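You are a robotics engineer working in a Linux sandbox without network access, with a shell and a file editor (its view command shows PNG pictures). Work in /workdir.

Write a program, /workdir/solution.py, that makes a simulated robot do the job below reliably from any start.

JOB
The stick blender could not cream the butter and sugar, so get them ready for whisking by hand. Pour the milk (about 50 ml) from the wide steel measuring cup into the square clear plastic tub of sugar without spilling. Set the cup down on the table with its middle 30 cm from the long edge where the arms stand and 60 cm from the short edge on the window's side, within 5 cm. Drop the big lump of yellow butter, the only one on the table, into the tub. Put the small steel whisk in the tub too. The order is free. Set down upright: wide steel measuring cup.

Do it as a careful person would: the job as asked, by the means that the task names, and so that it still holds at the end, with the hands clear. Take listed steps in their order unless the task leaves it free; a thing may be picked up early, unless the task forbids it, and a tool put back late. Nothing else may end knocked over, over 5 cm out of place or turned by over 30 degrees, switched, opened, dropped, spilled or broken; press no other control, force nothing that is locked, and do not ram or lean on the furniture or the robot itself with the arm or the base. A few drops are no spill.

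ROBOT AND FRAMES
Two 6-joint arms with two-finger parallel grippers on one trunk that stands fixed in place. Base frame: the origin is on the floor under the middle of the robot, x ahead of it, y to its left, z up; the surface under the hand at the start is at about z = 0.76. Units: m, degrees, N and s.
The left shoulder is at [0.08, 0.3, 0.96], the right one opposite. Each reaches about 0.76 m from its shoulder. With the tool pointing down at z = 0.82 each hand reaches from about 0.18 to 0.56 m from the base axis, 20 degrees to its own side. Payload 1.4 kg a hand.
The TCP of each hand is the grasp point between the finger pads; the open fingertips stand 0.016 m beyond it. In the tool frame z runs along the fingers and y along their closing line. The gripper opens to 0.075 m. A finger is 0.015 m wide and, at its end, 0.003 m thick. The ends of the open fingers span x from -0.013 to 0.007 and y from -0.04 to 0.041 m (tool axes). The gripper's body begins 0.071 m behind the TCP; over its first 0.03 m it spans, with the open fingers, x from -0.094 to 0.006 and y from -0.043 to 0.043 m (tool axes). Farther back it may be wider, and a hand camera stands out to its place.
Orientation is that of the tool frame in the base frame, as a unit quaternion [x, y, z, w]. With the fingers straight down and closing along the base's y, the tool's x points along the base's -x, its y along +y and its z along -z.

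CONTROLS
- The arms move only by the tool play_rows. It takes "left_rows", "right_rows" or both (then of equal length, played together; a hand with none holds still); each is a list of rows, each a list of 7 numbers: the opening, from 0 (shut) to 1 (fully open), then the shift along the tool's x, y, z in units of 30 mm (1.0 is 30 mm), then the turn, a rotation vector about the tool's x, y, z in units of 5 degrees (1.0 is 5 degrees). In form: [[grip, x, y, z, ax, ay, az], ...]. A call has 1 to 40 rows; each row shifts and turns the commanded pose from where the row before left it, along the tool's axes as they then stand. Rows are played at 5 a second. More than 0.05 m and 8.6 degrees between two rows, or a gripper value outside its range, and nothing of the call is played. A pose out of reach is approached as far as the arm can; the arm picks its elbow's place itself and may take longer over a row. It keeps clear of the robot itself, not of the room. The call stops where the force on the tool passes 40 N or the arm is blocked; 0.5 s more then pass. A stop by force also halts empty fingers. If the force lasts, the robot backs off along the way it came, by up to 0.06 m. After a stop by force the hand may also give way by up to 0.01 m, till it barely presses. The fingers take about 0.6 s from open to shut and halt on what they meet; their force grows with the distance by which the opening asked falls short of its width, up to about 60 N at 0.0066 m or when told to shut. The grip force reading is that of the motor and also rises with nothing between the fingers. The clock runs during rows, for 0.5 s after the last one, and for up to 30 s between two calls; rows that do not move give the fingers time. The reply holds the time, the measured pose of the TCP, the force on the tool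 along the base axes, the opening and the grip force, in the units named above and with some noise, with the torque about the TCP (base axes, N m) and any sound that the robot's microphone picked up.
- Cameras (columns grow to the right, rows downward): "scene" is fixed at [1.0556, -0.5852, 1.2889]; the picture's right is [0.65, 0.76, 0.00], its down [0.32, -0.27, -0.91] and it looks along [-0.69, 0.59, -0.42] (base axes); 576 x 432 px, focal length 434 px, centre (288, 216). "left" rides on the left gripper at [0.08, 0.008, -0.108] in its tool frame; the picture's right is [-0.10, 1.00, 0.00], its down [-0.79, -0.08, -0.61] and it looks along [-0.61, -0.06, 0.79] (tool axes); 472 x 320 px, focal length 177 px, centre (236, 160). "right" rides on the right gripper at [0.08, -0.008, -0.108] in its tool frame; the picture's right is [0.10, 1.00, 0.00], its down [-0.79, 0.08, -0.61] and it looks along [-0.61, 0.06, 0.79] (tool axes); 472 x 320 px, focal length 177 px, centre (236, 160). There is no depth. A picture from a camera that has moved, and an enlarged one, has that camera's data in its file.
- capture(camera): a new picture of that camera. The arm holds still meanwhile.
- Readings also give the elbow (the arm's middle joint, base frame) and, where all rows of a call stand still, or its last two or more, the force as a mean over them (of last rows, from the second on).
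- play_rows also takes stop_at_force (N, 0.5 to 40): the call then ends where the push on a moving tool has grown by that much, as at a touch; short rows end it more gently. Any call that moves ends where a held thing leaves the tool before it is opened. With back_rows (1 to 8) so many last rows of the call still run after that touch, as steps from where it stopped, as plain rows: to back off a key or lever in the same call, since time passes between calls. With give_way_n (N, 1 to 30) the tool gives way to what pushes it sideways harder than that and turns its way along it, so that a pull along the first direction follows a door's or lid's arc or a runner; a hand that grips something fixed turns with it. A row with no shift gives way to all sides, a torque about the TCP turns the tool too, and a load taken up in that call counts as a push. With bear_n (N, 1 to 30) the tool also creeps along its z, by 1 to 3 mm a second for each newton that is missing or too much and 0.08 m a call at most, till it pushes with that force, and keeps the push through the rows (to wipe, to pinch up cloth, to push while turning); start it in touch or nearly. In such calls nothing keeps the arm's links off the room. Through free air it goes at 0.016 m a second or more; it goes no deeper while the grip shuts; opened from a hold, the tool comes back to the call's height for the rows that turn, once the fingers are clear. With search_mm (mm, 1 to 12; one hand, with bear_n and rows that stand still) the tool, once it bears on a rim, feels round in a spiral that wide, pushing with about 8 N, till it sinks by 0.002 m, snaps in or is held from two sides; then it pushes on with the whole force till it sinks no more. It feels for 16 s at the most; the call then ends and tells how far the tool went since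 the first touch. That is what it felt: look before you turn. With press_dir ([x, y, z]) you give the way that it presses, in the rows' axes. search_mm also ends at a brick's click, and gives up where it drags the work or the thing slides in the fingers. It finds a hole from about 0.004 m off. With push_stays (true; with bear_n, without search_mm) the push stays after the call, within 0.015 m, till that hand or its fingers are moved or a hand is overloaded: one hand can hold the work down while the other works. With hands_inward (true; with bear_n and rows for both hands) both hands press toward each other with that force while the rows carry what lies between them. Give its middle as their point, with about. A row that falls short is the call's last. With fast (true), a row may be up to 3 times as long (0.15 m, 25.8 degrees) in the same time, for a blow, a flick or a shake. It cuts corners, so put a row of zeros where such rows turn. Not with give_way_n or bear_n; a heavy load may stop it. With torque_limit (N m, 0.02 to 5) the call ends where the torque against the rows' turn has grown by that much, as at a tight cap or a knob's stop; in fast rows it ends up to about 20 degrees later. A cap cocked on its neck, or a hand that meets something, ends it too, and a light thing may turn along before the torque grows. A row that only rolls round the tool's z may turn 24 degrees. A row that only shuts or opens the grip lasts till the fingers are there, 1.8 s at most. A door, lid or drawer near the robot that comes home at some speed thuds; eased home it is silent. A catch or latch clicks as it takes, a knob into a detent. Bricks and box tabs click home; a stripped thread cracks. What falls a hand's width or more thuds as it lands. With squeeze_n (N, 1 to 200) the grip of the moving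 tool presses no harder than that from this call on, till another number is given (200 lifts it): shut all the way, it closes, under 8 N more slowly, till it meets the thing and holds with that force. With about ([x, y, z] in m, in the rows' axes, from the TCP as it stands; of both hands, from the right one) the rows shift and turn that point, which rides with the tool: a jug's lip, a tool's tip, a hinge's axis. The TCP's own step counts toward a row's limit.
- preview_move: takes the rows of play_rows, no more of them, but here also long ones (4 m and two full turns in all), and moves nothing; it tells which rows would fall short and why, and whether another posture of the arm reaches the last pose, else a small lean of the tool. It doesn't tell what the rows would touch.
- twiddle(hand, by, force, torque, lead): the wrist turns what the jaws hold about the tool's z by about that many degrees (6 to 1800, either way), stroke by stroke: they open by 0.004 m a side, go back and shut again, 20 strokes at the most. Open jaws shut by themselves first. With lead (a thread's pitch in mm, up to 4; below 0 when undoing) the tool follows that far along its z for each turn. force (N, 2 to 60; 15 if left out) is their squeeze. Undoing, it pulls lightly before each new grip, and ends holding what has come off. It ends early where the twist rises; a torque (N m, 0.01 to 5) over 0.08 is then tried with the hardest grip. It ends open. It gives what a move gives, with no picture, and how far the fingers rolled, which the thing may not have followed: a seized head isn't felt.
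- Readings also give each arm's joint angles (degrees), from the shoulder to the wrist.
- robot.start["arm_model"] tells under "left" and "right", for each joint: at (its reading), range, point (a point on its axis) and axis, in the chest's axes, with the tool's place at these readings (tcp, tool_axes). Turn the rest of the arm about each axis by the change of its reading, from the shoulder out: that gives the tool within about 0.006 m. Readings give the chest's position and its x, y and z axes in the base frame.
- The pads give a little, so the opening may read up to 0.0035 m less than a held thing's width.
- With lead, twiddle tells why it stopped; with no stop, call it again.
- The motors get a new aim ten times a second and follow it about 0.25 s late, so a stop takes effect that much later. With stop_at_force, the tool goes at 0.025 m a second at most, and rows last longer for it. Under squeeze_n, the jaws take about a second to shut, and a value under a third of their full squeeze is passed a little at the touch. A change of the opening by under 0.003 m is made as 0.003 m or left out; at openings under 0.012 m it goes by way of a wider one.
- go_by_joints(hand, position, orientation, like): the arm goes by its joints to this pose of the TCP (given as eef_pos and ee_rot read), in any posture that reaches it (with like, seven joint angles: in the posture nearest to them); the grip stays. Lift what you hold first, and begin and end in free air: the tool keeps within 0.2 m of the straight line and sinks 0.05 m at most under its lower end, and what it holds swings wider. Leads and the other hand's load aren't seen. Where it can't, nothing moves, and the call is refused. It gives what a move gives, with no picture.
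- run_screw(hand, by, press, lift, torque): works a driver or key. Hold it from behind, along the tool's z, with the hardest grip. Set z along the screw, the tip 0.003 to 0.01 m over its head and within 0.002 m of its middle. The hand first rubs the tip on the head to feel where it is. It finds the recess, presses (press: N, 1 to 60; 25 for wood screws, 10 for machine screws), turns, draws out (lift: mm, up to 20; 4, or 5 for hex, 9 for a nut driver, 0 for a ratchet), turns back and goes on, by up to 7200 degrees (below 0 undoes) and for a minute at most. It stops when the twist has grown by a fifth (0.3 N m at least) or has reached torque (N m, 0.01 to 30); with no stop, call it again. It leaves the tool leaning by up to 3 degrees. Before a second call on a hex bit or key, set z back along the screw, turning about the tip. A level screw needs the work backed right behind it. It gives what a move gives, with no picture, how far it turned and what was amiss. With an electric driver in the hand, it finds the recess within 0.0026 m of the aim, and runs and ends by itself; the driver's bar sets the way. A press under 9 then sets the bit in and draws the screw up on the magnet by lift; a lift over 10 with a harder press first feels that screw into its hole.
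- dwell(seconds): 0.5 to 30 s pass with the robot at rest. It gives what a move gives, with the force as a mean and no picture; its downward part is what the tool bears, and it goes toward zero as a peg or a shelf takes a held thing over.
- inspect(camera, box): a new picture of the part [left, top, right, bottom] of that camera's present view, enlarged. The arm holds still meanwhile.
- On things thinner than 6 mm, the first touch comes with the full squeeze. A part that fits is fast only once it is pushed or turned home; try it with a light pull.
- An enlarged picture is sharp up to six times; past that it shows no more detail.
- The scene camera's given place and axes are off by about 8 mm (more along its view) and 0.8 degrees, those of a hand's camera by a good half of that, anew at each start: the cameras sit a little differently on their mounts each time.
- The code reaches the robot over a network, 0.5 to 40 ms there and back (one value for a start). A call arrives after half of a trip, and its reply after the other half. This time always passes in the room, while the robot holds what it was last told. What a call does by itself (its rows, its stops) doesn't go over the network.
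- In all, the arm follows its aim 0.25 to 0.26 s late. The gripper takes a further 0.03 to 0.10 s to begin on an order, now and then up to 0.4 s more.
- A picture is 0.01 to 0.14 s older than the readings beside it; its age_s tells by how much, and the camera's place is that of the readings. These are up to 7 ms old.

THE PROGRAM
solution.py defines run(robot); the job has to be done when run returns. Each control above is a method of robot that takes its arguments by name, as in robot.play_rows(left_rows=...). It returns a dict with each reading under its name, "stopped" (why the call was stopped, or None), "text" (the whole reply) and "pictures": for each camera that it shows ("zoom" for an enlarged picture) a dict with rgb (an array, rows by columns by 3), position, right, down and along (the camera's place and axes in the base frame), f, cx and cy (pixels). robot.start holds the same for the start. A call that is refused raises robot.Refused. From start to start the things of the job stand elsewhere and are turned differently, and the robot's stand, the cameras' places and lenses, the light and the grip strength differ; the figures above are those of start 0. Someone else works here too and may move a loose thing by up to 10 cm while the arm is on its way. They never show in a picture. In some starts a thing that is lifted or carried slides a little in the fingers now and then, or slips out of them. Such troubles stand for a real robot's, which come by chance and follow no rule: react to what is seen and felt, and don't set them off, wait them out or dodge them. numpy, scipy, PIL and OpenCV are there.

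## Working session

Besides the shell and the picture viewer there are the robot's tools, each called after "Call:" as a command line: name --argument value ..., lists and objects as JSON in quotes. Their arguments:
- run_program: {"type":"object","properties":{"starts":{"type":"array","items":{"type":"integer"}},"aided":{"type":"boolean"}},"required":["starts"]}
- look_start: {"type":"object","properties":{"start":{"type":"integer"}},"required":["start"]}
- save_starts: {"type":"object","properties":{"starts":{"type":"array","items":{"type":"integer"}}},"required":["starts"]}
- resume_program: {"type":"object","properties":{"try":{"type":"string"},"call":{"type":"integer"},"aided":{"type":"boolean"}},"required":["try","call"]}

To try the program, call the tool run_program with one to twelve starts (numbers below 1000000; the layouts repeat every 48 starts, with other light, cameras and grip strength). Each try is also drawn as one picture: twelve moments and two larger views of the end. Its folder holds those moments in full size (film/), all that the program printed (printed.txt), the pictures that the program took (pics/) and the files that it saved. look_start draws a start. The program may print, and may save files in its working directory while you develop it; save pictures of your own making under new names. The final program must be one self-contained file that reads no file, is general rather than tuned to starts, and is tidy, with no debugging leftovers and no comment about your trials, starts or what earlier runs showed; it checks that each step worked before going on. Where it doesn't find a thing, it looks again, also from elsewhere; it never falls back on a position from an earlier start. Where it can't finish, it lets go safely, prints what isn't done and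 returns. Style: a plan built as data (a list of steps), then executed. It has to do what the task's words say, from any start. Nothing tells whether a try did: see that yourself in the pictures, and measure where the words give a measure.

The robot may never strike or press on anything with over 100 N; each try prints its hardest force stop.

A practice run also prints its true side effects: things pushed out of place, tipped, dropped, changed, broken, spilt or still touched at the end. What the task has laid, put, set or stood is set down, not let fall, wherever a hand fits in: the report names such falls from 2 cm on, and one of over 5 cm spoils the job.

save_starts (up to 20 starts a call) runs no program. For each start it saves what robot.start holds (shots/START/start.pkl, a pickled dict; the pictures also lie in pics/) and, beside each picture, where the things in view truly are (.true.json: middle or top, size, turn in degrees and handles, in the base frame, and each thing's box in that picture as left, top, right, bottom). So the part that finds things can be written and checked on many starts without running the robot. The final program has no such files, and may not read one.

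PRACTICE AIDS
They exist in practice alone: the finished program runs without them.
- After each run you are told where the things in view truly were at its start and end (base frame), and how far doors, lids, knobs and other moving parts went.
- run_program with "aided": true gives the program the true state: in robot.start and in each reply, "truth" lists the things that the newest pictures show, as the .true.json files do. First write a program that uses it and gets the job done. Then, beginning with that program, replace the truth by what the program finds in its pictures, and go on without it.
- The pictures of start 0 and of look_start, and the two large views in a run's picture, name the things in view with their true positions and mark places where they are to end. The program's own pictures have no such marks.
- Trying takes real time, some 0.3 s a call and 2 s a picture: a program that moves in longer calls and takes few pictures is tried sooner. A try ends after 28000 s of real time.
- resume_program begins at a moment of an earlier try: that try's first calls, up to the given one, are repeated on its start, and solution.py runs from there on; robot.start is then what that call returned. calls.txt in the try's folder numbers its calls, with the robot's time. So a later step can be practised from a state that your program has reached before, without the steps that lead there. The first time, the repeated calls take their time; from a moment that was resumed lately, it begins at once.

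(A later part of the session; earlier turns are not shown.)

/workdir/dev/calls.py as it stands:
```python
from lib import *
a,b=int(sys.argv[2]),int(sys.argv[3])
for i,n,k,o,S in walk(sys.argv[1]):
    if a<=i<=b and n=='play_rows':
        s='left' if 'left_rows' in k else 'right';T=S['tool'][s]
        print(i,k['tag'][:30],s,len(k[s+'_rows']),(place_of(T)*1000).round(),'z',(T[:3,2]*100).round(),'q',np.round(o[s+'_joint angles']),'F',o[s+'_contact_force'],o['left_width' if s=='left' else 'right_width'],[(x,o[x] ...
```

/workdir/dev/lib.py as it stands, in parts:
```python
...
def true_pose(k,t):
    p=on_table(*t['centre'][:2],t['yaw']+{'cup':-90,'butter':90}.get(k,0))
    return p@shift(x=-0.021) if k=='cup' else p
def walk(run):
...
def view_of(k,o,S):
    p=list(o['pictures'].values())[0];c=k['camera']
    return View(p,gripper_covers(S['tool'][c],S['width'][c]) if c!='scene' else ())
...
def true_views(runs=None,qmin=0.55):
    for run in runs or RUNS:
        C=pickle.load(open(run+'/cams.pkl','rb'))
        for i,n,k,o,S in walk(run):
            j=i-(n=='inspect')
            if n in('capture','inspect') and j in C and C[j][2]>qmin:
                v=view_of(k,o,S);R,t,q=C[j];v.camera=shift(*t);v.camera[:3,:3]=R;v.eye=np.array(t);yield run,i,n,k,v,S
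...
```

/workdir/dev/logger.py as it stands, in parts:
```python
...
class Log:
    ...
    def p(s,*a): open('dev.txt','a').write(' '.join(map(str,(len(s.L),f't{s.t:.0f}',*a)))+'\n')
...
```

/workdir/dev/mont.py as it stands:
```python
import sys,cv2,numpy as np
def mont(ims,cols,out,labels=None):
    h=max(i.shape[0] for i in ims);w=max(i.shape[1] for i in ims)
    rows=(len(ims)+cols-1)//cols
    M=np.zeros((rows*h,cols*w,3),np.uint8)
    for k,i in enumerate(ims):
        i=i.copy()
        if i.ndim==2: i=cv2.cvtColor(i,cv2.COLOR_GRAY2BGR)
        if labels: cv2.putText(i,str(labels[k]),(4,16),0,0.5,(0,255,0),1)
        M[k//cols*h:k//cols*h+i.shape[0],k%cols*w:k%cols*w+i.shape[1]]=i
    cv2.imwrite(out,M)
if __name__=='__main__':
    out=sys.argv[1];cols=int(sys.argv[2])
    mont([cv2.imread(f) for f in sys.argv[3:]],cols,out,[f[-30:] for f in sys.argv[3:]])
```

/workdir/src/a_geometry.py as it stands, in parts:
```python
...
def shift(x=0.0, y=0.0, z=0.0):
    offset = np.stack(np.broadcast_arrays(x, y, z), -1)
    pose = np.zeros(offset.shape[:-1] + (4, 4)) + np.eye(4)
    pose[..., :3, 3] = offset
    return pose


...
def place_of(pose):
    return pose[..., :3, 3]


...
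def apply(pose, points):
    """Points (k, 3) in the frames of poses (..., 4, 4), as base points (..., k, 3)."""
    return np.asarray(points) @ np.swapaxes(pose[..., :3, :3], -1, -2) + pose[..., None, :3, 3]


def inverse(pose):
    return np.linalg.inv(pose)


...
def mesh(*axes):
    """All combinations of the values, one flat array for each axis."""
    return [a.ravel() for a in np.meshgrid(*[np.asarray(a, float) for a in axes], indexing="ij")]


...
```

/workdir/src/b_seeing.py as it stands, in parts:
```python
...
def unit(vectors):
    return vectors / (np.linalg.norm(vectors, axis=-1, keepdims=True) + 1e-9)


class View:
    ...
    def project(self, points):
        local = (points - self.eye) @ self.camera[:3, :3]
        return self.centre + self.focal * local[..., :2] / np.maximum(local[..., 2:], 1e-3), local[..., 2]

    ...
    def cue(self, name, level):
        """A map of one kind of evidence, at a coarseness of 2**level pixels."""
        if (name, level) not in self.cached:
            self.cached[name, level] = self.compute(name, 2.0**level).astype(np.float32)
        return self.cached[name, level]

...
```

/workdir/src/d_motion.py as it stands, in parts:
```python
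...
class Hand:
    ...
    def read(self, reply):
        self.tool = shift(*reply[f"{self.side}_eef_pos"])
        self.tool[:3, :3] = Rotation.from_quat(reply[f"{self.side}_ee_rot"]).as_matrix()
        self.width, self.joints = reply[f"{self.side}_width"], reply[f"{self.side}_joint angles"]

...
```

View /workdir/v/a.png

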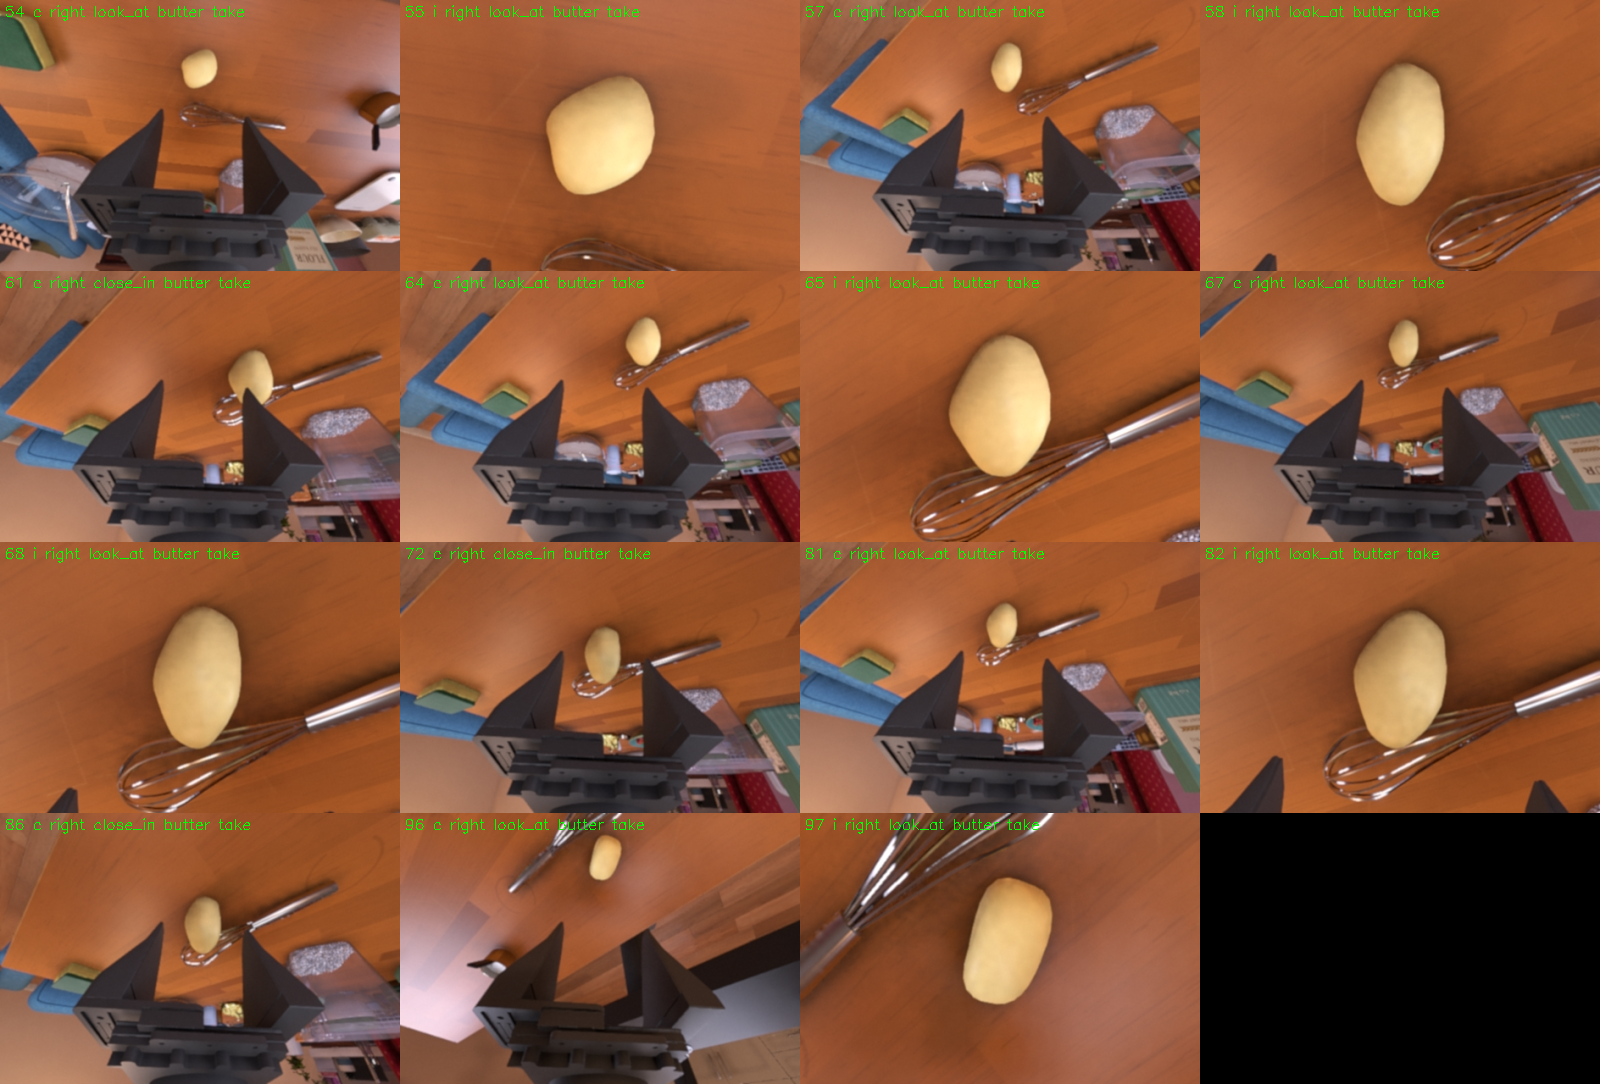

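```bash
cd /workdir && python3 dev/calls.py runs/010_start10 84 92 | cut -c1-220; python3 dev/calls.py runs/010_start9 160 180 | cut -c1-220; python3 dev/calls.py runs/010_start7 0 400 | grep -n 'grasp whisk\|set_down whisk\|insert' | cut -c1-200 | head -30; ls runs/010_start9/film | head -20
```

```text
84 grasp cup take left 3 [288. 214. 847.] z [  6. -70. -71.] q [  0.  -1.   0. 142.  34.  45. -83.] F [2.8, 1.5, -0.2] 0.0499 []
85 grasp cup take left 3 [287. 213. 846.] z [  5. -70. -71.] q [  0.  -1.   0. 143.  34.  45. -83.] F [3.7, 1.2, -0.1] 0.0499 []
86 grasp cup take left 8 [290. 186. 826.] z [  6. -71. -70.] q [  7.   2.   0. 146.  20.  46. -74.] F [0.3, 0.6, 1.1] 0.0499 []
87 grasp cup take left 2 [290. 187. 823.] z [  6. -71. -71.] q [  7.   2.   0. 147.  19.  46. -74.] F [0.7, 0.5, 0.7] 0.0168 []
88 grasp cup take left 10 [285. 188. 862.] z [  5. -70. -71.] q [  7.  -5.   0. 142.  32.  46. -74.] F [-3.0, -0.9, -3.3] 0.0168 []
89 set_down cup take left 11 [345. 166. 861.] z [ 36. -61. -70.] q [ 14.  -3.   0. 145.   3.  59. -36.] F [-1.3, 1.1, -1.1] 0.0 []
91 recover cup left 2 [345. 167. 861.] z [ 36. -61. -70.] q [ 14.  -3.   0. 145.   3.  59. -36.] F [0.0, 0.0, -0.7] 0.0 []
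92 recover cup left 2 [345. 167. 861.] z [ 36. -61. -70.] q [ 14.  -3.   0. 145.   4.  59. -37.] F [-0.9, -0.7, 0.1] 0.0499 []
160 grasp whisk take right 2 [ 416. -230.  778.] z [ 18. -31. -93.] q [ 27.  35.   0. 116.  28. 111. -93.] F [-1.8, 0.7, 7.1] 0.0156 []
161 grasp whisk take right 12 [ 413. -232.  816.] z [ 17. -31. -94.] q [ 27.  29.   0. 114.  36. 111. -93.] F [-0.5, -0.6, -3.1] 0.0156 []
163 insert_whisk - right 31 [ 589.  -27. 1082.] z [ 95.  19. -25.] q [ 34.  26.   0.  81.  -1. 112.  -9.] F [4.8, 4.1, 1.9] 0.0156 []
164 insert_whisk - right 4 [ 588.  -28. 1088.] z [ 95.  18. -25.] q [ 34.  25.   0.  80.   0. 112.  -9.] F [-0.3, -0.5, -2.7] 0.0156 []
165 insert_whisk - right 3 [ 588.  -28. 1094.] z [ 95.  19. -25.] q [ 34.  25.   0.  79.   2. 112.  -9.] F [-0.4, -1.0, -2.8] 0.0156 []
167 insert_whisk - right 10 [ 587.  -29. 1007.] z [ 95.  19. -23.] q [ 34.  28.   0.  96. -20. 112.  -9.] F [0.4, -0.3, 1.8] 0.0156 []
169 lower whisk insert_whisk right 7 [588. -28. 985.] z [ 96.  19. -22.] q [ 34.  30.   0.  98. -25. 112.  -9.] F [-2.7, -1.7, 2.3] 0.0156 []
170 lower whisk insert_whisk right 2 [589. -29. 982.] z [ 96.  18. -21.] q [ 34.  31.   0.  99. -27. 113.  -9.] F [-2.5, -1.2, 2.8] 0.0156 []
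171 lower whisk insert_whisk right 2 [590. -29. 976.] z [ 96.  18. -21.] q [ 34.  32.   0.  99. -28. 113.  -9.] F [-0.4, -1.7, 4.8] 0.0156 []
172 lower whisk insert_whisk right 2 [591. -28. 970.] z [ 96.  17. -21.] q [ 34.  32.   0. 100. -29. 113.  -9.] F [-0.6, -0.5, 1.4] 0.0156 []
173 lower whisk insert_whisk right 2 [592. -28. 964.] z [ 96.  17. -20.] q [ 34.  33.   0. 100. -31. 113.  -9.] F [-0.4, -0.2, 3.0] 0.0156 []
174 lower whisk insert_whisk right 2 [592. -29. 960.] z [ 97.  17. -19.] q [ 34.  34.   0. 101. -32. 113.  -9.] F [0.0, 0.5, 2.6] 0.0156 []
175 lower whisk insert_whisk right 1 [592. -29. 960.] z [ 97.  17. -20.] q [ 34.  34.   0. 101. -32. 113.  -9.] F [0.0, 0.1, 2.0] 0.0156 []
176 let_go - insert_whisk right 2 [592. -28. 959.] z [ 96.  18. -20.] q [ 34.  34.   0. 101. -32. 112.  -9.] F [0.3, -1.0, 0.4] 0.0396 []
177 let_go - insert_whisk right 8 [526. -40. 963.] z [ 95.  19. -24.] q [ 37.  22.   0. 117. -33. 115.  -8.] F [3.4, 2.5, -1.1] 0.0396 []
178 park - insert_whisk right 15 [ 311. -382. 1046.] z [ 54.  42. -73.] q [-35. -12.   0. 104.  73.  49. -67.] F [0.0, 1.8, -2.8] 0.0396 []
80:166 grasp whisk take right 4 [ 420. -414.  803.] z [ 43.  23. -87.] q [-23.  25.   0. 118.  17.  68. -46.] F [3.8, -0.5, -0.1] 0.0452 []
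81:167 grasp whisk take right 3 [ 420. -415.  803.] z [ 43.  23. -87.] q [-23.  25.   0. 118.  18.  68. -47.] F [-2.2, 0.9, -1.4] 0.0452 []
82:168 grasp whisk take right 3 [ 422. -416.  805.] z [ 43.  23. -87.] q [-23.  25.   0. 118.  18.  68. -47.] F [-0.1, 0.0, -1.6] 0.0452 []
83:169 grasp whisk take right 8 [ 438. -408.  787.] z [ 44.  24. -87.] q [-21.  29.   0. 116.  14.  68. -45.] F [-4.1, 1.6, 1.3] 0.0452 []
84:170 grasp whisk take right 2 [ 441. -409.  783.] z [ 45.  24. -86.] q [-21.  30.   0. 116.  13.  68. -45.] F [-1.9, 1.1, 3.9] 0.0452 []
85:171 grasp whisk take right 2 [ 441. -408.  782.] z [ 45.  24. -86.] q [-21.  30.   0. 116.  12.  68. -44.] F [-0.9, -1.5, 6.7] 0.0449 []
86:172 grasp whisk take right 2 [ 446. -411.  782.] z [ 47.  22. -86.] q [-21.  30.   0. 116.  11.  68. -44.] F [-2.3, -0.4, 6.2] 0.0168 []
87:173 grasp whisk take right 12 [ 440. -409.  819.] z [ 44.  23. -87.] q [-21.  25.   0. 114.  20.  68. -44.] F [0.5, -0.2, -2.3] 0.0168 []
88:174 set_down whisk take right 23 [ 432. -272.  821.] z [  3.  51. -86.] q [ -3.  30.   0. 105.  45.  59. -93.] F [-0.4, -0.2, 1.3] 0.0168 []
89:175 set_down whisk take right 3 [ 431. -270.  817.] z [  3.  51. -86.] q [ -2.  30.   0. 106.  44.  59. -93.] F [0.0, 0.0, 1.7] 0.0168 []
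101:190 grasp whisk take right 3 [ 435. -270.  817.] z [   1.    0. -100.] q [ -2.  31.   0. 103.  45.  90.  87.] F [2.2, -1.0, 1.4] 0.0446 []
102:191 grasp whisk take right 3 [ 433. -271.  812.] z [   1.    0. -100.] q [ -2.  31.   0. 104.  44.  90.  87.] F [-0.4, 0.0, 1.4] 0.0446 []
103:192 grasp whisk take right 7 [ 434. -272.  784.] z [   1.    0. -100.] q [ -2.  35.   0. 106.  39.  90.  87.] F [0.0, 0.3, 1.9] 0.0446 []
104:193 grasp whisk take right 2 [ 434. -272.  779.] z [   1.    0. -100.] q [ -2.  36.   0. 106.  38.  90.  87.] F [-0.3, -0.5, 5.0] 0.0446 []
105:194 grasp whisk take right 2 [ 434. -272.  779.] z [   1.    1. -100.] q [ -3.  36.   0. 106.  38.  90.  87.] F [-1.4, -0.4, 7.9] 0.0446 []
106:195 grasp whisk take right 2 [ 442. -272.  778.] z [   4.    1. -100.] q [ -3.  36.   0. 106.  36.  89.  87.] F [-0.1, 0.0, 6.4] 0.0165 []
107:196 grasp whisk take right 13 [ 437. -273.  816.] z [   2.    1. -100.] q [ -3.  31.   0. 104.  44.  90.  87.] F [1.3, 0.2, -2.2] 0.0165 []
108:198 insert_whisk - right 37 [ 465. -274.  997.] z [ 48.  -1. -88.] q [ -3.   4.   0. 103.  45.  89.  87.] F [-0.1, 0.0, 0.1] 0.0 []
122:235 grasp whisk take right 3 [ 463. -369.  811.] z [ 13.  31. -94.] q [-24.  40.   0.  97.  44.  70.  88.] F [2.0, -0.6, -0.4] 0.0449 []
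123:236 grasp whisk take right 3 [ 461. -371.  810.] z [ 13.  32. -94.] q [-24.  40.   0.  98.  44.  70.  88.] F [2.6, 0.1, -0.3] 0.0449 []
124:237 grasp whisk take right 7 [ 468. -363.  789.] z [ 14.  31. -94.] q [-22.  42.   0.  99.  38.  70.  90.] F [-0.2, 0.0, 1.6] 0.0449 []
125:238 grasp whisk take right 2 [ 468. -362.  782.] z [ 14.  31. -94.] q [-22.  43.   0.  99.  37.  70.  90.] F [-3.8, 2.0, 3.2] 0.0449 []
126:239 grasp whisk take right 2 [ 468. -362.  782.] z [ 14.  31. -94.] q [-22.  43.   0.  99.  37.  70.  90.] F [-3.7, -0.1, 6.4] 0.0446 []
127:240 grasp whisk take right 2 [ 468. -362.  781.] z [ 15.  32. -94.] q [-23.  43.   0.  99.  37.  70.  90.] F [-4.7, -0.1, 8.2] 0.0446 []
128:241 grasp whisk take right 2 [ 474. -365.  780.] z [ 17.  31. -93.] q [-23.  44.   0.  99.  35.  69.  90.] F [-4.2, -0.8, 7.5] 0.0165 []
129:242 grasp whisk take right 13 [ 470. -364.  817.] z [ 15.  32. -94.] q [-23.  39.   0.  97.  43.  69.  90.] F [3.6, -2.6, -4.5] 0.0165 []
130:244 insert_whisk - right 24 [ 543. -257. 1060.] z [ 79.  19. -59.] q [-3. 10.  0. 94. 24. 76. 46.] F [-1.3, 0.3, -3.2] 0.0165 []
131:245 insert_whisk - right 24 [ 590.  -56. 1090.] z [ 85.  47. -23.] q [ 25.  20.   0.  89.  -5.  86. -15.] F [-0.4, -1.7, -0.2] 0.0165 []
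132:246 insert_whisk - right 3 [ 595.  -54. 1090.] z [ 85.  47. -24.] q [ 25.  21.   0.  88.  -5.  86. -15.] F [-5.3, -2.7, -2.3] 0.0165 []
133:248 insert_whisk - right 9 [ 593.  -55. 1006.] z [ 85.  47. -23.] q [ 25.  24.   0. 102. -23.  86. -15.] F [-0.9, -0.8, 1.3] 0.0165 []
00_0s.png
01_23s.png
02_39s.png
03_57s.png
04_66s.png
05_93s.png
06_118s.png
07_127s.png
08_153s.png
09_181s.png
10_207s.png
11_222s.png
```

View /workdir/runs/010_start9/film.png

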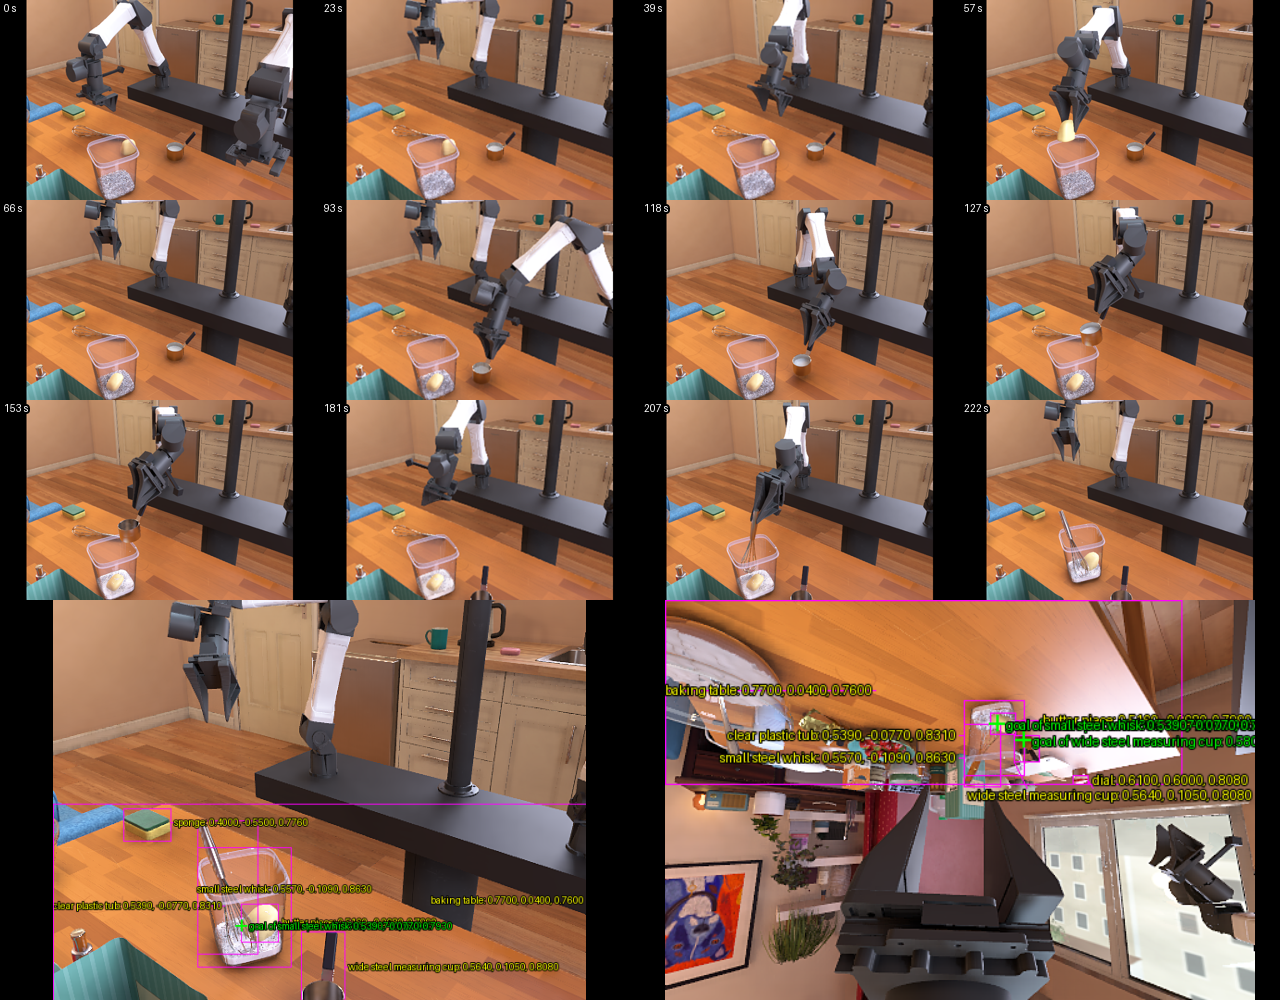

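```bash
cd /workdir && for s in 12 4; do echo == $s; grep -v ' sight ' runs/010_start$s/dev.txt | grep -v 'choose\|white\|GOAL' | cut -c1-150 | head -42; done
```

```text
== 12
43 t22 FOUND tub [ 4 -5  0 -6] butter [2 5 0 3] cup [10 -2  0 -4] whisk [ 7 -5  0 -1]
56 t42 look_at butter left [-0.3  0.  -1. ] [ 1.  -0.  -0.3] AGAIN
60 t49 look_at butter right [ 0.3  0.  -1. ] [-1.   0.  -0.3] AGAIN
64 t56 look_at butter left [-0.3  0.  -1. ] [ 1.  -0.  -0.3] AGAIN
68 t63 look_at butter right [ 0.3  0.  -1. ] [-1.   0.  -0.3] AGAIN
72 t70 look_at butter left [-0.3  0.  -1. ] [ 1.  -0.  -0.3] AGAIN
76 t77 look_at butter right [ 0.3  0.  -1. ] [-1.   0.  -0.3] AGAIN
80 t84 look_at butter left [-0.3  0.  -1. ] [ 1.  -0.  -0.3] AGAIN
84 t90 look_at butter right [ 0.3  0.  -1. ] [-1.   0.  -0.3] AGAIN
90 t94 CHECK butter_is_in_tub False
93 t99 look_at butter right [-0.  0. -1.] [ 1. -0. -0.] ok
96 t103 close_in butter False step [-5.  5.  4.] err [ -2  11   0 -12]
98 t105 !! grasp butter take right hand out of reach, approached as far as the arm can row 2 (row 2: joint 6 at its end (1 is at the shoulder); short 
105 t111 CHECK butter_is_in_tub False
108 t115 look_at butter left [-0.3  0.  -1. ] [ 1.  -0.  -0.3] ok
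112 t119 close_in butter False step [-2.  6.  5.] err [ -1   3  18 -23]
118 t132 grasp butter ok 0.0288 off [ -6.   3. -24.]
121 t138 at tub butter true-believed [8. 5. 6.] from tub [ 6.  1. 72.] tilt 44
125 t142 at tub butter true-believed [7. 3. 6.] from tub [12. -3. 35.] tilt 44
126 t143 !! drop_butter - heard thud
133 t148 CHECK butter_is_in_tub True
136 t151 look_at cup left [ 0.5 -0.4 -0.8] [-0.6  0.5 -0.6] ok
139 t155 close_in cup False step [-8. -1.  1.] err [ 1 -1  4 -9]
145 t165 grasp cup ok 0.0573 off [-7.  2. -9.]
153 t182 lower cup tool-target [ 2.  1. -1.]
158 t193 look_at cup left [-0.8  0.  -0.5] [ 0.5 -0.  -0.8] ok
162 t197 close_in cup False step [-1. -8. -1.] err [-1  2  2  3]
167 t205 TRUE grasp cup take cup [0.471, 0.382, 0.808] -> [0.467, 0.378, 0.81] -141.0 5
168 t208 grasp cup ok 0.0163 off [-6. -3. -3.]
177 t218 at tub cup true-believed [ 1.  1. -7.] from tub [-46. -29.  83.] tilt 2
181 t221 at tub cup true-believed [ 1. -0. -7.] from tub [-41. -34.  74.] tilt 2
193 t248 CHECK milk_is_in_tub True
201 t263 lower cup tool-target [ 9. -0.  3.]
206 t268 CHECK cup_is_at_goal True
210 t274 look_at whisk right [-0.2  0.  -1. ] [ 1.   0.  -0.2] ok
214 t279 close_in whisk False step [-12.  -1.  -0.] err [-3  4  0 -3]
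222 t290 TRUE grasp whisk take whisk [0.497, -0.276, 0.783] -> [0.505, -0.279, 0.782] -105.0 17
223 t293 grasp whisk ok 0.0163 off [-4. -7. -0.]
227 t301 at tub whisk true-believed [ 14.  -6. -12.] from tub [ 18. -18. 110.] tilt 83
230 t303 at tub whisk true-believed [ 14.  -6. -12.] from tub [ 17. -18.  28.] tilt 83
231 t306 TRUE lower whisk insert_whi butter [0.628, -0.025, 0.803] -> [0.628, -0.016, 0.802] 73.0 46
233 t308 TRUE lower whisk insert_whi butter [0.628, -0.013, 0.801] -> [0.63, -0.009, 0.799] 73.0 54
== 4
41 t22 FOUND tub [-3 -5  0  0] butter [-5  3  0 21] cup [-6 -3  0  0] whisk [-5  2  0 -1]
54 t43 look_at butter left [-0.  0. -1.] [ 1. -0. -0.] AGAIN
58 t51 look_at butter right [ 0.  0. -1.] [-1.  0. -0.] ok
61 t55 close_in butter False step [-5. -0.  7.] err [-12   1  13  10]
67 t67 grasp butter ok 0.0285 off [ -1.   2. -16.]
70 t72 at tub butter true-believed [ 2.  2. 11.] from tub [-11.  -1.  74.] tilt 48
74 t76 at tub butter true-believed [ 2.  3. 11.] from tub [-2. -3. 35.] tilt 49
75 t78 !! drop_butter - heard thud
82 t83 CHECK butter_is_in_tub True
85 t88 look_at cup right [-0.5  0.  -0.9] [ 0.9 -0.  -0.5] ok
89 t92 close_in cup False step [-1. -2.  3.] err [ 0 -3  6  0]
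95 t103 grasp cup ok 0.0163 off [ 2.  0. -5.]
103 t114 lower cup tool-target [ 5.  7. -0.]
108 t120 look_at cup right [-0.9  0.  -0.4] [ 0.4 -0.  -0.9] ok
112 t125 close_in cup False step [-1.  2.  1.] err [0 5 1 0]
117 t134 grasp cup ok 0.0166 off [-3. -2.  1.]
123 t142 at tub cup true-believed [-6.  3.  3.] from tub [-39.  52.  94.] tilt 0
127 t146 at tub cup true-believed [-6.  4.  3.] from tub [-35.  49.  87.] tilt 1
138 t174 CHECK milk_is_in_tub True
145 t187 lower cup tool-target [ 6.  5. -2.]
151 t197 CHECK cup_is_at_goal True
155 t203 look_at whisk right [ 0.6  0.  -0.8] [-0.8  0.  -0.6] ok
159 t208 close_in whisk False GONE
162 t210 look_at whisk right [ 0.6  0.  -0.8] [-0.8  0.  -0.6] ok
165 t213 close_in whisk True step [-18.  -9.  13.] err [-11   0   0   3]
172 t222 STOP grasp whisk take None stopped in row 1 (right hand): the force on the tool passed 
174 t225 grasp whisk FAILED 0.0445
177 t227 look_at whisk right [ 0.6  0.  -0.8] [-0.8  0.  -0.6] ok
180 t230 close_in whisk True step [-19.  -6.  12.] err [-12   2   0   2]
185 t237 STOP grasp whisk take 15 stopped in row 2 (right hand): the force on the tool changed
186 t239 TRUE grasp whisk take whisk [0.452, -0.301, 0.783] -> [0.452, -0.297, 0.783] 24.0 13
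187 t242 grasp whisk ok 0.0154 off [ 2.  1. -1.]
190 t248 at tub whisk true-believed [  2.   0. -11.] from tub [-20.   5. 107.] tilt 87
194 t254 at tub whisk true-believed [  2.   1. -12.] from tub [-20.   5.  19.] tilt 85
195 t256 TRUE lower whisk insert_whi butter [0.649, -0.122, 0.804] -> [0.649, -0.114, 0.803] -79.0 29
200 t261 lower whisk tool-target [ 3.  0. 14.]
202 t264 TRUE let_go - insert_whisk whisk [0.624, -0.123, 0.87] -> [0.619, -0.122, 0.867] -34.0 91
208 t269 CHECK whisk_is_in_tub True
208 t269 END cup-goal [-4.  4.] axis [12. 17.] tilt 0 butter [  5.  23. -30.] whisk [-25.   7.  36.]
208 t269 cpu 28
```

```bash
cd /workdir && grep -h 'END' runs/010_*/dev.txt | cut -d' ' -f4- | cut -c1-110; grep -h ' grasp ' runs/010_*/dev.txt | grep -v 'TRUE\|STOP' | cut -d' ' -f4- | sort | awk '{printf "%s | ", $0} END {print ""}' | sed 's/off //g; s/\. */ /g; s/0 0/.0/g' | cut -c1-3000; (python3 - <<'EOF'
print(open('/workdir/dev/regall.py').read())
EOF
)
```

```text
cup-goal [22.  5.] axis [38. 18.] tilt 0 butter [ 26. -12. -26.] whisk [22. -7. 30.]
cup-goal [-10.   3.] axis [11.  7.] tilt 0 butter [ 10.  25. -29.] whisk [14. 23. 32.]
cup-goal [10. 19.] axis [30. 12.] tilt 0 butter [ 17.  16. -32.] whisk [33. -1. 39.]
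cup-goal [-19.  -8.] axis [-6.  8.] tilt 0 butter [ 20. -19. -40.] whisk [13. 16. 32.]
cup-goal [-17.  -5.] axis [-0.  8.] tilt 0 butter [-233. -108.  -42.] whisk [  0. -30.  29.]
cup-goal [-16.   0.] axis [ 3. 10.] tilt 0 butter [ 17. -19. -38.] whisk [-3.  2. 39.]
cup-goal [ 9. 10.] axis [22. 26.] tilt 0 butter [ 22. -21. -30.] whisk [  8. -28.  34.]
cup-goal [-2. 12.] axis [16.  1.] tilt 0 butter [  8. -19. -37.] whisk [ 11. -20.  29.]
cup-goal [-4.  4.] axis [12. 17.] tilt 0 butter [  5.  23. -30.] whisk [-25.   7.  36.]
cup-goal [-0. 22.] axis [16. 35.] tilt 0 butter [-25.   5. -41.] whisk [ 3. 18. 32.]
cup-goal [  3. -13.] axis [20. -0.] tilt 0 butter [-21.  15. -40.] whisk [11. 19. 40.]
cup-goal [-16.   5.] axis [ 3. 15.] tilt 0 butter [-23.   9. -32.] whisk [ 18. -32.  32.]
butter FAILED .0748 | butter FAILED .0749 | butter FAILED .0749 | butter FAILED .075 | butter ok .0272 [  1 0 -12 ] | butter ok .0283 [ -4 -1 -14 ] | butter ok .0285 [ -1 2 -16 ] | butter ok .0288 [ -0 2 -10 ] | butter ok .0288 [ -6 3 -24 ] | butter ok .0313 [-3 -4 -8 ] | butter ok .0314 [ -1 -1 -15 ] | butter ok .0332 [-.0 -2 ] | butter ok .0332 [1 0 3 ] | butter ok .0336 [-2 -0 -6 ] | butter ok .0346 [ 3 -4 -6 ] | cup ok .0127 [-22 4 -14 ] | cup ok .0163 [ 2 0 -5 ] | cup ok .0163 [-20 -3 -7 ] | cup ok .0163 [-6 -3 -3 ] | cup ok .0164 [-0 1 -0 ] | cup ok .0164 [-1 -0 1 ] | cup ok .0165 [ -2 -2 -12 ] | cup ok .0165 [ 0 1 -2 ] | cup ok .0165 [-24 1 -11 ] | cup ok .0166 [ -6 4 -12 ] | cup ok .0166 [-20 -0 -9 ] | cup ok .0166 [-3 2 -7 ] | cup ok .0166 [-3 -2 1 ] | cup ok .0167 [-0 1 -3 ] | cup ok .0167 [-4 1 -6 ] | cup ok .0168 [ 4 -1 5 ] | cup ok .0168 [ 6 -2 5 ] | cup ok .0168 [ 8 -0 4 ] | cup ok .0168 [-1 2 -3 ] | cup ok .0168 [-1 -0 -0 ] | cup ok .0168 [-14 2 -6 ] | cup ok .0168 [-3 1 -4 ] |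 cup ok .0168 [1 0 4 ] | cup ok .0572 [-11 -0 -12 ] | cup ok .0573 [-7 2 -9 ] | grasp butter take right hand out of reach, approached as far as the arm can row 2 (row 2: joint 6 at its end (1 is at the shoulder); short by .004 m and 1 0 degrees) | whisk FAILED .0445 | whisk FAILED .0449 | whisk ok .0154 [ 2 1 -1 ] | whisk ok .0156 [-2 0 -1 ] | whisk ok .0159 [-1 -3 -3 ] | whisk ok .016 [-2 4 1 ] | whisk ok .0162 [-1 1 3 ] | whisk ok .0163 [ 1 9 -4 ] | whisk ok .0163 [-2 -5 2 ] | whisk ok .0163 [-4 -7 -0 ] | whisk ok .0165 [-1 8 -1 ] | whisk ok .0165 [-1 9 -3 ] | whisk ok .0165 [-1 -8 1 ] | whisk ok .0166 [ 2 5 -1 ] | whisk ok .0166 [-3 -1 3 ] | whisk ok .0167 [-0 1 -2 ] | whisk ok .0167 [-3 1 -0 ] | whisk ok .0167 [-3 -3 3 ] | whisk ok .0168 [-0 14 -0 ] | whisk ok .0168 [-9 -8 -4 ] | 
import lib,os,sys,pickle,re,numpy as np,cv2
cv2.setNumThreads(1)
import reg2
for run in sys.argv[1:]:
    if os.path.exists(run+'/cams.pkl'): continue
    C={}
    for i,n,k,o,S in lib.walk(run):
        if n=='capture' and k['camera']!='scene' and re.match('survey|edge|park|look|near|left',k['tag']):
            p=o['pictures'][k['camera']]
            try: C[i]=reg2.best(p,np.r_[S['corner'],0.76],reg2.M,reg2.W)
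            except Exception as e: pass
    pickle.dump(C,open(run+'/cams.pkl','wb'))
```

```bash
cd /workdir && sed -i "s/'survey|edge|park|look|near|left'/'look_at|close_in'/" dev/regall.py && export OMP_NUM_THREADS=1 OPENBLAS_NUM_THREADS=1 && cd dev && sed -i 's#lib.walk(run)#lib.walk(run)#' regall.py && cd .. && (time (python3 dev/regall.py runs/010_start{1,2,3,4,6,7} & python3 dev/regall.py runs/010_start{9,10,12,17,28,29} runs/008_start{0,1}; wait)) 2>&1 | tail -4; python3 dev/calls.py runs/010_start4 165 187 | cut -c1-170; python3 -c "
import json;print([t for t in json.load(open('shots/0/pics/000_scene.true.json'))['things'] if 'butter p' in t['name']])
import pickle,glob
print([[round(c[2],1) for c in pickle.load(open(f,'rb')).values()] for f in sorted(glob.glob('runs/010*/cams.pkl'))][:4])"
```

```text
real	4m24.108s
user	5m46.839s
sys	0m5.362s
165 grasp whisk take right 3 [ 349. -343.  800.] z [ 57.  29. -77.] q [-19.   7.   0. 151.  -7.  63. -37.] F [-2.3, 0.1, 2.0] 0.0453 []
166 grasp whisk take right 3 [ 353. -344.  800.] z [ 58.  29. -77.] q [-19.   7.   0. 150.  -8.  63. -37.] F [-3.4, 0.2, 1.6] 0.0453 []
167 grasp whisk take right 8 [ 373. -336.  781.] z [ 57.  29. -77.] q [-16.  15.   0. 148. -14.  64. -34.] F [-2.7, 0.4, 1.4] 0.0453 []
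168 grasp whisk take right 2 [ 375. -336.  774.] z [ 58.  29. -76.] q [-16.  17.   0. 148. -17.  64. -34.] F [-2.0, -0.2, 2.1] 0.0453 []
169 grasp whisk take right 2 [ 375. -336.  773.] z [ 58.  29. -76.] q [-16.  17.   0. 148. -18.  64. -34.] F [-7.7, -0.9, 13.5] 0.045 []
170 grasp whisk take right 2 [ 375. -337.  772.] z [ 59.  29. -76.] q [-16.  17.   0. 148. -18.  64. -34.] F [-13.6, -0.1, 25.0] 0.0447 []
171 grasp whisk take right 2 [ 375. -338.  773.] z [ 59.  29. -75.] q [-16.  17.   0. 148. -19.  64. -34.] F [-1.3, 0.1, 1.5] 0.0385 []
172 let_go whisk grasp take right 2 [ 374. -336.  773.] z [ 59.  30. -75.] q [-16.  17.   0. 148. -18.  63. -34.] F [-1.0, -1.5, 3.0] 0.0445 []
173 let_go whisk grasp take right 8 [ 337. -360.  824.] z [ 60.  28. -75.] q [-24.  -1.   0. 151.   0.  60. -41.] F [3.5, -0.1, -1.8] 0.0445 []
174 look_at whisk take right 4 [ 347. -344.  879.] z [ 57.  29. -77.] q [-19.  -9.   0. 142.  17.  63. -38.] F [-0.4, -0.5, -2.3] 0.0445 []
177 close_in whisk take right 6 [ 348. -347.  810.] z [ 58.  28. -76.] q [-19.   4.   0. 151.  -5.  63. -38.] F [0.6, -0.3, 2.7] 0.0445 []
178 close_in whisk take right 3 [ 346. -347.  808.] z [ 58.  27. -77.] q [-19.   4.   0. 151.  -6.  63. -38.] F [-0.6, 0.1, 1.6] 0.0445 []
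180 grasp whisk take right 3 [ 351. -341.  802.] z [ 59.  27. -76.] q [-18.   6.   0. 152.  -9.  64. -35.] F [-1.0, -1.2, 2.7] 0.0445 []
181 grasp whisk take right 3 [ 351. -340.  801.] z [ 59.  27. -76.] q [-17.   6.   0. 152. -10.  64. -35.] F [-0.1, -1.3, 1.5] 0.0445 []
182 grasp whisk take right 7 [ 366. -331.  776.] z [ 58.  27. -77.] q [-14.  15.   0. 150. -18.  66. -32.] F [-2.5, 0.0, 1.0] 0.0445 []
183 grasp whisk take right 2 [ 367. -331.  773.] z [ 58.  27. -77.] q [-14.  16.   0. 150. -19.  66. -32.] F [-5.2, -1.0, 10.6] 0.0447 []
184 grasp whisk take right 2 [ 367. -331.  773.] z [ 58.  28. -77.] q [-14.  16.   0. 150. -19.  66. -32.] F [-2.4, -1.5, 3.0] 0.0445 []
185 grasp whisk take right 2 [ 368. -331.  773.] z [ 58.  27. -76.] q [-14.  16.   0. 150. -19.  66. -32.] F [-0.6, -0.1, 1.1] 0.0154 []
186 grasp whisk take right 10 [ 365. -330.  812.] z [ 57.  27. -78.] q [-14.   5.   0. 148.  -5.  66. -32.] F [0.2, -0.4, -3.2] 0.0154 []
[{'name': 'butter piece', 'centre': [0.394, 0.04, 0.789], 'size': [0.037, 0.055, 0.058], 'yaw': -161.0, 'tilt': 0, 'foot_top_z': [0.76, 0.818], 'box': [289, 234, 308, 260]}]
[[np.float64(0.1), np.float64(0.2), np.float64(0.8), np.float64(0.9), np.float64(0.2), np.float64(0.2), np.float64(0.6), np.float64(0.6), np.float64(0.7), np.float64(0.4)], [np.float64(0.6), np.float64(0.7), np.float64(0.6), np.float64(0.5), np.float64(0.6), np.float64(0.3), np.float64(0.3), np.float64(0.4), np.float64(0.6), np.float64(0.5), np.float64(0.6), np.float64(0.6)], [np.float64(0.5), np.float64(0.6), np.float64(0.4), np.float64(0.6), np.float64(0.3), np.float64(0.6), np.float64(0.5), np.float64(0.6), np.float64(0.6), np.float64(0.7), np.float64(0.5), np.float64(0.5), np.float64(0.6), np.float64(0.4), np.float64(0.4), np.float64(0.3), np.float64(0.7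), np.float64(0.8)], [np.float64(0.5), np.float64(0.3), np.float64(0.5), np.float64(0.6), np.float64(0.6), np.float64(0.6), np.float64(0.6), np.float64(0.7), np.float64(0.6), np.float64(0.3), np.float64(0.3), np.float64(0.7), np.float64(0.7)]]
```

```bash
cd /workdir && cat > dev/t30.py <<'EOF'
exec(open('dev/lib.py').read())
import os
runs=[r for r in sorted(glob.glob('runs/0*')) if os.path.exists(r+'/cams.pkl')]
D=[]
for run,i,n,k,v,S in true_views(runs,0.55):
    if n!='inspect' or 'butter' not in S['T']: continue
    t=S['T']['butter']
    if t['tilt'] or abs(t['centre'][2]-.789)>.0015: continue
    P=true_pose('butter',t);u,z=v.project(apply(P,[(0,0,.029)])[0]);r=v.focal*.045/z
    if z<.1 or r<25 or (u<r).any() or (u>v.size-r).any(): continue
    m=(v.cue('yellow',0)>.5).astype('u1');n_,L=cv2.connectedComponents(m);l=L[int(u[1]),int(u[0])]
    if not l: continue
    m=ndimage.binary_fill_holes(L==l);c=cv2.findContours(m.astype('u1'),0,1)[0][0][:,0].astype(float);h=cv2.convexHull(c.astype('f4'))
    sol=m.sum()/cv2.contourArea(h)
    if sol<.985 or v.free[m].min()<1: continue
    Q=inverse(P)@v.camera
    D.append(dict(run=run,i=i,cam=Q,f=v.focal,c=v.centre,hull=h[:,0],z=z))
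pickle.dump(D,open('dev/butter.pkl','wb'));print(len(D))
for d in D[::4]:
    e=place_of(d['cam']);print(np.r_[np.degrees(np.arctan2(e[1],e[0])),np.degrees(np.arcsin(e[2]/np.linalg.norm(e))),d['z']*1000].round(),end=' ')
EOF
python3 dev/t30.py
```

```text
25
[ 21.  85. 223.] [-168.   78.  221.] [173.  61. 244.] [-150.   63.  223.] [  6.  79. 202.] [-16.  80. 194.] [-160.   50.  222.] 
```

```bash
cd /workdir && cat > dev/t30.py <<'EOF'
exec(open('dev/lib.py').read())
import os
D=[]
for run in sorted(glob.glob('runs/0*')):
  if not os.path.exists(run+'/log.pkl') or run[5:8] in('009','003','004','005'): continue
  C=pickle.load(open(run+'/cams.pkl','rb')) if os.path.exists(run+'/cams.pkl') else {}
  for i,n,k,o,S in walk(run):
    if n not in('inspect','capture') or 'butter' not in S['T']: continue
    t=S['T']['butter']
    if t['tilt'] or abs(t['centre'][2]-.789)>.0015: continue
    v=view_of(k,o,S);j=i-(n=='inspect');cal=j in C and C[j][2]>.55
    if cal: v.camera=shift(*C[j][1]);v.camera[:3,:3]=C[j][0];v.eye=np.array(C[j][1])
    P=true_pose('butter',t);u,z=v.project(apply(P,[(0,0,.029)])[0]);r=v.focal*.045/z
    if z<.1 or r<40 or (u<r).any() or (u>v.size-r).any(): continue
    m=(v.cue('yellow',0)>.5).astype('u1');n_,L=cv2.connectedComponents(m);l=L[int(u[1]),int(u[0])]
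    if not l: continue
    m=ndimage.binary_fill_holes(L==l);c=cv2.findContours(m.astype('u1'),0,1)[0][0][:,0].astype(float);h=cv2.convexHull(c.astype('f4'))
    sol=cv2.contourArea(c.astype('f4'))/cv2.contourArea(h)
    if sol<.975 or v.free[m].min()<1: continue
    Q=inverse(P)@v.camera;rays=np.c_[(h[:,0]-v.centre)/v.focal,np.ones(len(h))]@Q[:3,:3].T
    D.append(dict(run=run,i=i,eye=place_of(Q),rays=rays,z=z,cal=cal))
pickle.dump(D,open('dev/butter.pkl','wb'));print(len(D),sum(d['cal'] for d in D))
EOF
python3 dev/t30.py
cat > dev/t31.py <<'EOF'
exec(open('dev/lib.py').read())
from scipy.optimize import least_squares
D=pickle.load(open('dev/butter.pkl','rb'));M=np.array([0,0,.029]);N=[];H=[];B=[]
a=np.arange(24)*np.pi/12;E=np.c_[np.cos(a),np.sin(a)]
for d in D:
    w=unit(unit(d['rays']).mean(0));dist=np.linalg.norm(M-d['eye']);b=np.linalg.svd(w[None])[2][1:]
    uv=(d['rays']@b.T)/(d['rays']@w)[:,None];h=(uv@E.T).max(0)
    n=unit(E@b-h[:,None]*w);N.append(n);H.append(n@(d['eye']-M));B.append(np.linalg.pinv(E))
N,H=np.array(N),np.array(H);cal=np.array([d['cal'] for d in D])
def res(sup,full=False):
    r=sup-H;o=r@B[0].T;r2=r-o@E.T
    return (r2,o) if full else np.r_[r2.ravel(),(o[cal]*1.0).ravel()]*1000
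def sq(p): return (np.abs(N@p[:9].reshape(3,3).T)**p[9]).sum(-1)**(1/p[9])+N@p[10:13]
def vx(p): return (N@p[1:].reshape(-1,3).T).max(-1)+p[0]
p0=np.r_[np.diag([.027,.0165,.028]).ravel(),1.5,0,0,0]
def rep(n,s): r,o=res(s,1);print(n,'rms',np.sqrt((r**2).mean())*1000,'scale sd',r.mean(1).std()*1000,'mean',r.mean()*1000,'off',o[cal].std()*1000)
rep('now',sq(p0))
f=least_squares(lambda p:res(sq(p)),p0,x_scale=np.r_[[.01]*9,1,.01,.01,.01],loss='soft_l1');rep('shear',sq(f.x));np.set_printoptions(precision=2);print(f.x[:9].reshape(3,3)*1000,f.x[9],f.x[10:]*1000)
for nv in(8,14,24):
    best=None
    for seed in range(4):
        rng=np.random.default_rng(seed);V=np.c_[tuple(mesh([-1,1],[-1,1],[-1,1]))]*[.017,.008,.018]
        V=np.vstack([V,unit(rng.normal(size=(nv-8,3)))*[.019,.009,.02]])
        g=least_squares(lambda p:res(vx(p)),np.r_[.008,V.ravel()],x_scale=.01,loss='soft_l1',max_nfev=60)
        if best is None or g.cost<best.cost: best=g
    rep(f'v{nv}',vx(best.x));pickle.dump(best.x,open(f'dev/bv{nv}.pkl','wb'))
    if nv<24: print(best.x[0]*1000,(best.x[1:].reshape(-1,3)*1000).round().astype(int).tolist())
EOF
python3 dev/t31.py
```

```text
130 31
now rms 2.389309809493301 scale sd 0.9793230774600846 mean -1.036603222766744 off 3.1677623269696773
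shear rms 1.247875958357567 scale sd 0.5739587158845817 mean 0.02041101740495248 off 2.820134689212
[[26.19 -0.9   0.59]
 [ 0.28 17.74  4.26]
 [ 1.32  1.17 31.13]] 1.5092812654438312 [ 2.99 -0.01 -2.82]
v8 rms 0.9050561328696538 scale sd 0.5458190153671908 mean 0.009104220141793278 off 2.3133155739034836
11.978200313173032 [[-12, -6, -18], [-6, -3, 8], [-12, 4, -18], [-5, 5, 15], [17, -7, -18], [12, 0, 14], [17, 3, -17], [13, 4, 17]]
v14 rms 0.8203935680971569 scale sd 0.5180757719857519 mean 0.016408397840679365 off 2.3116828737096835
9.919731564148146 [[-13, -7, -19], [-8, -2, 11], [-13, 6, -19], [-4, 7, 19], [19, -8, -19], [14, 0, 17], [18, 5, -19], [14, 5, 20], [9, -9, -4], [-7, -6, 5], [-16, -1, -17], [19, 4, 8], [0, -9, -20], [-12, 6, 4]]
v24 rms 0.8000669419178362 scale sd 0.5045247266894648 mean 0.013442697623545588 off 2.288159534308711
```

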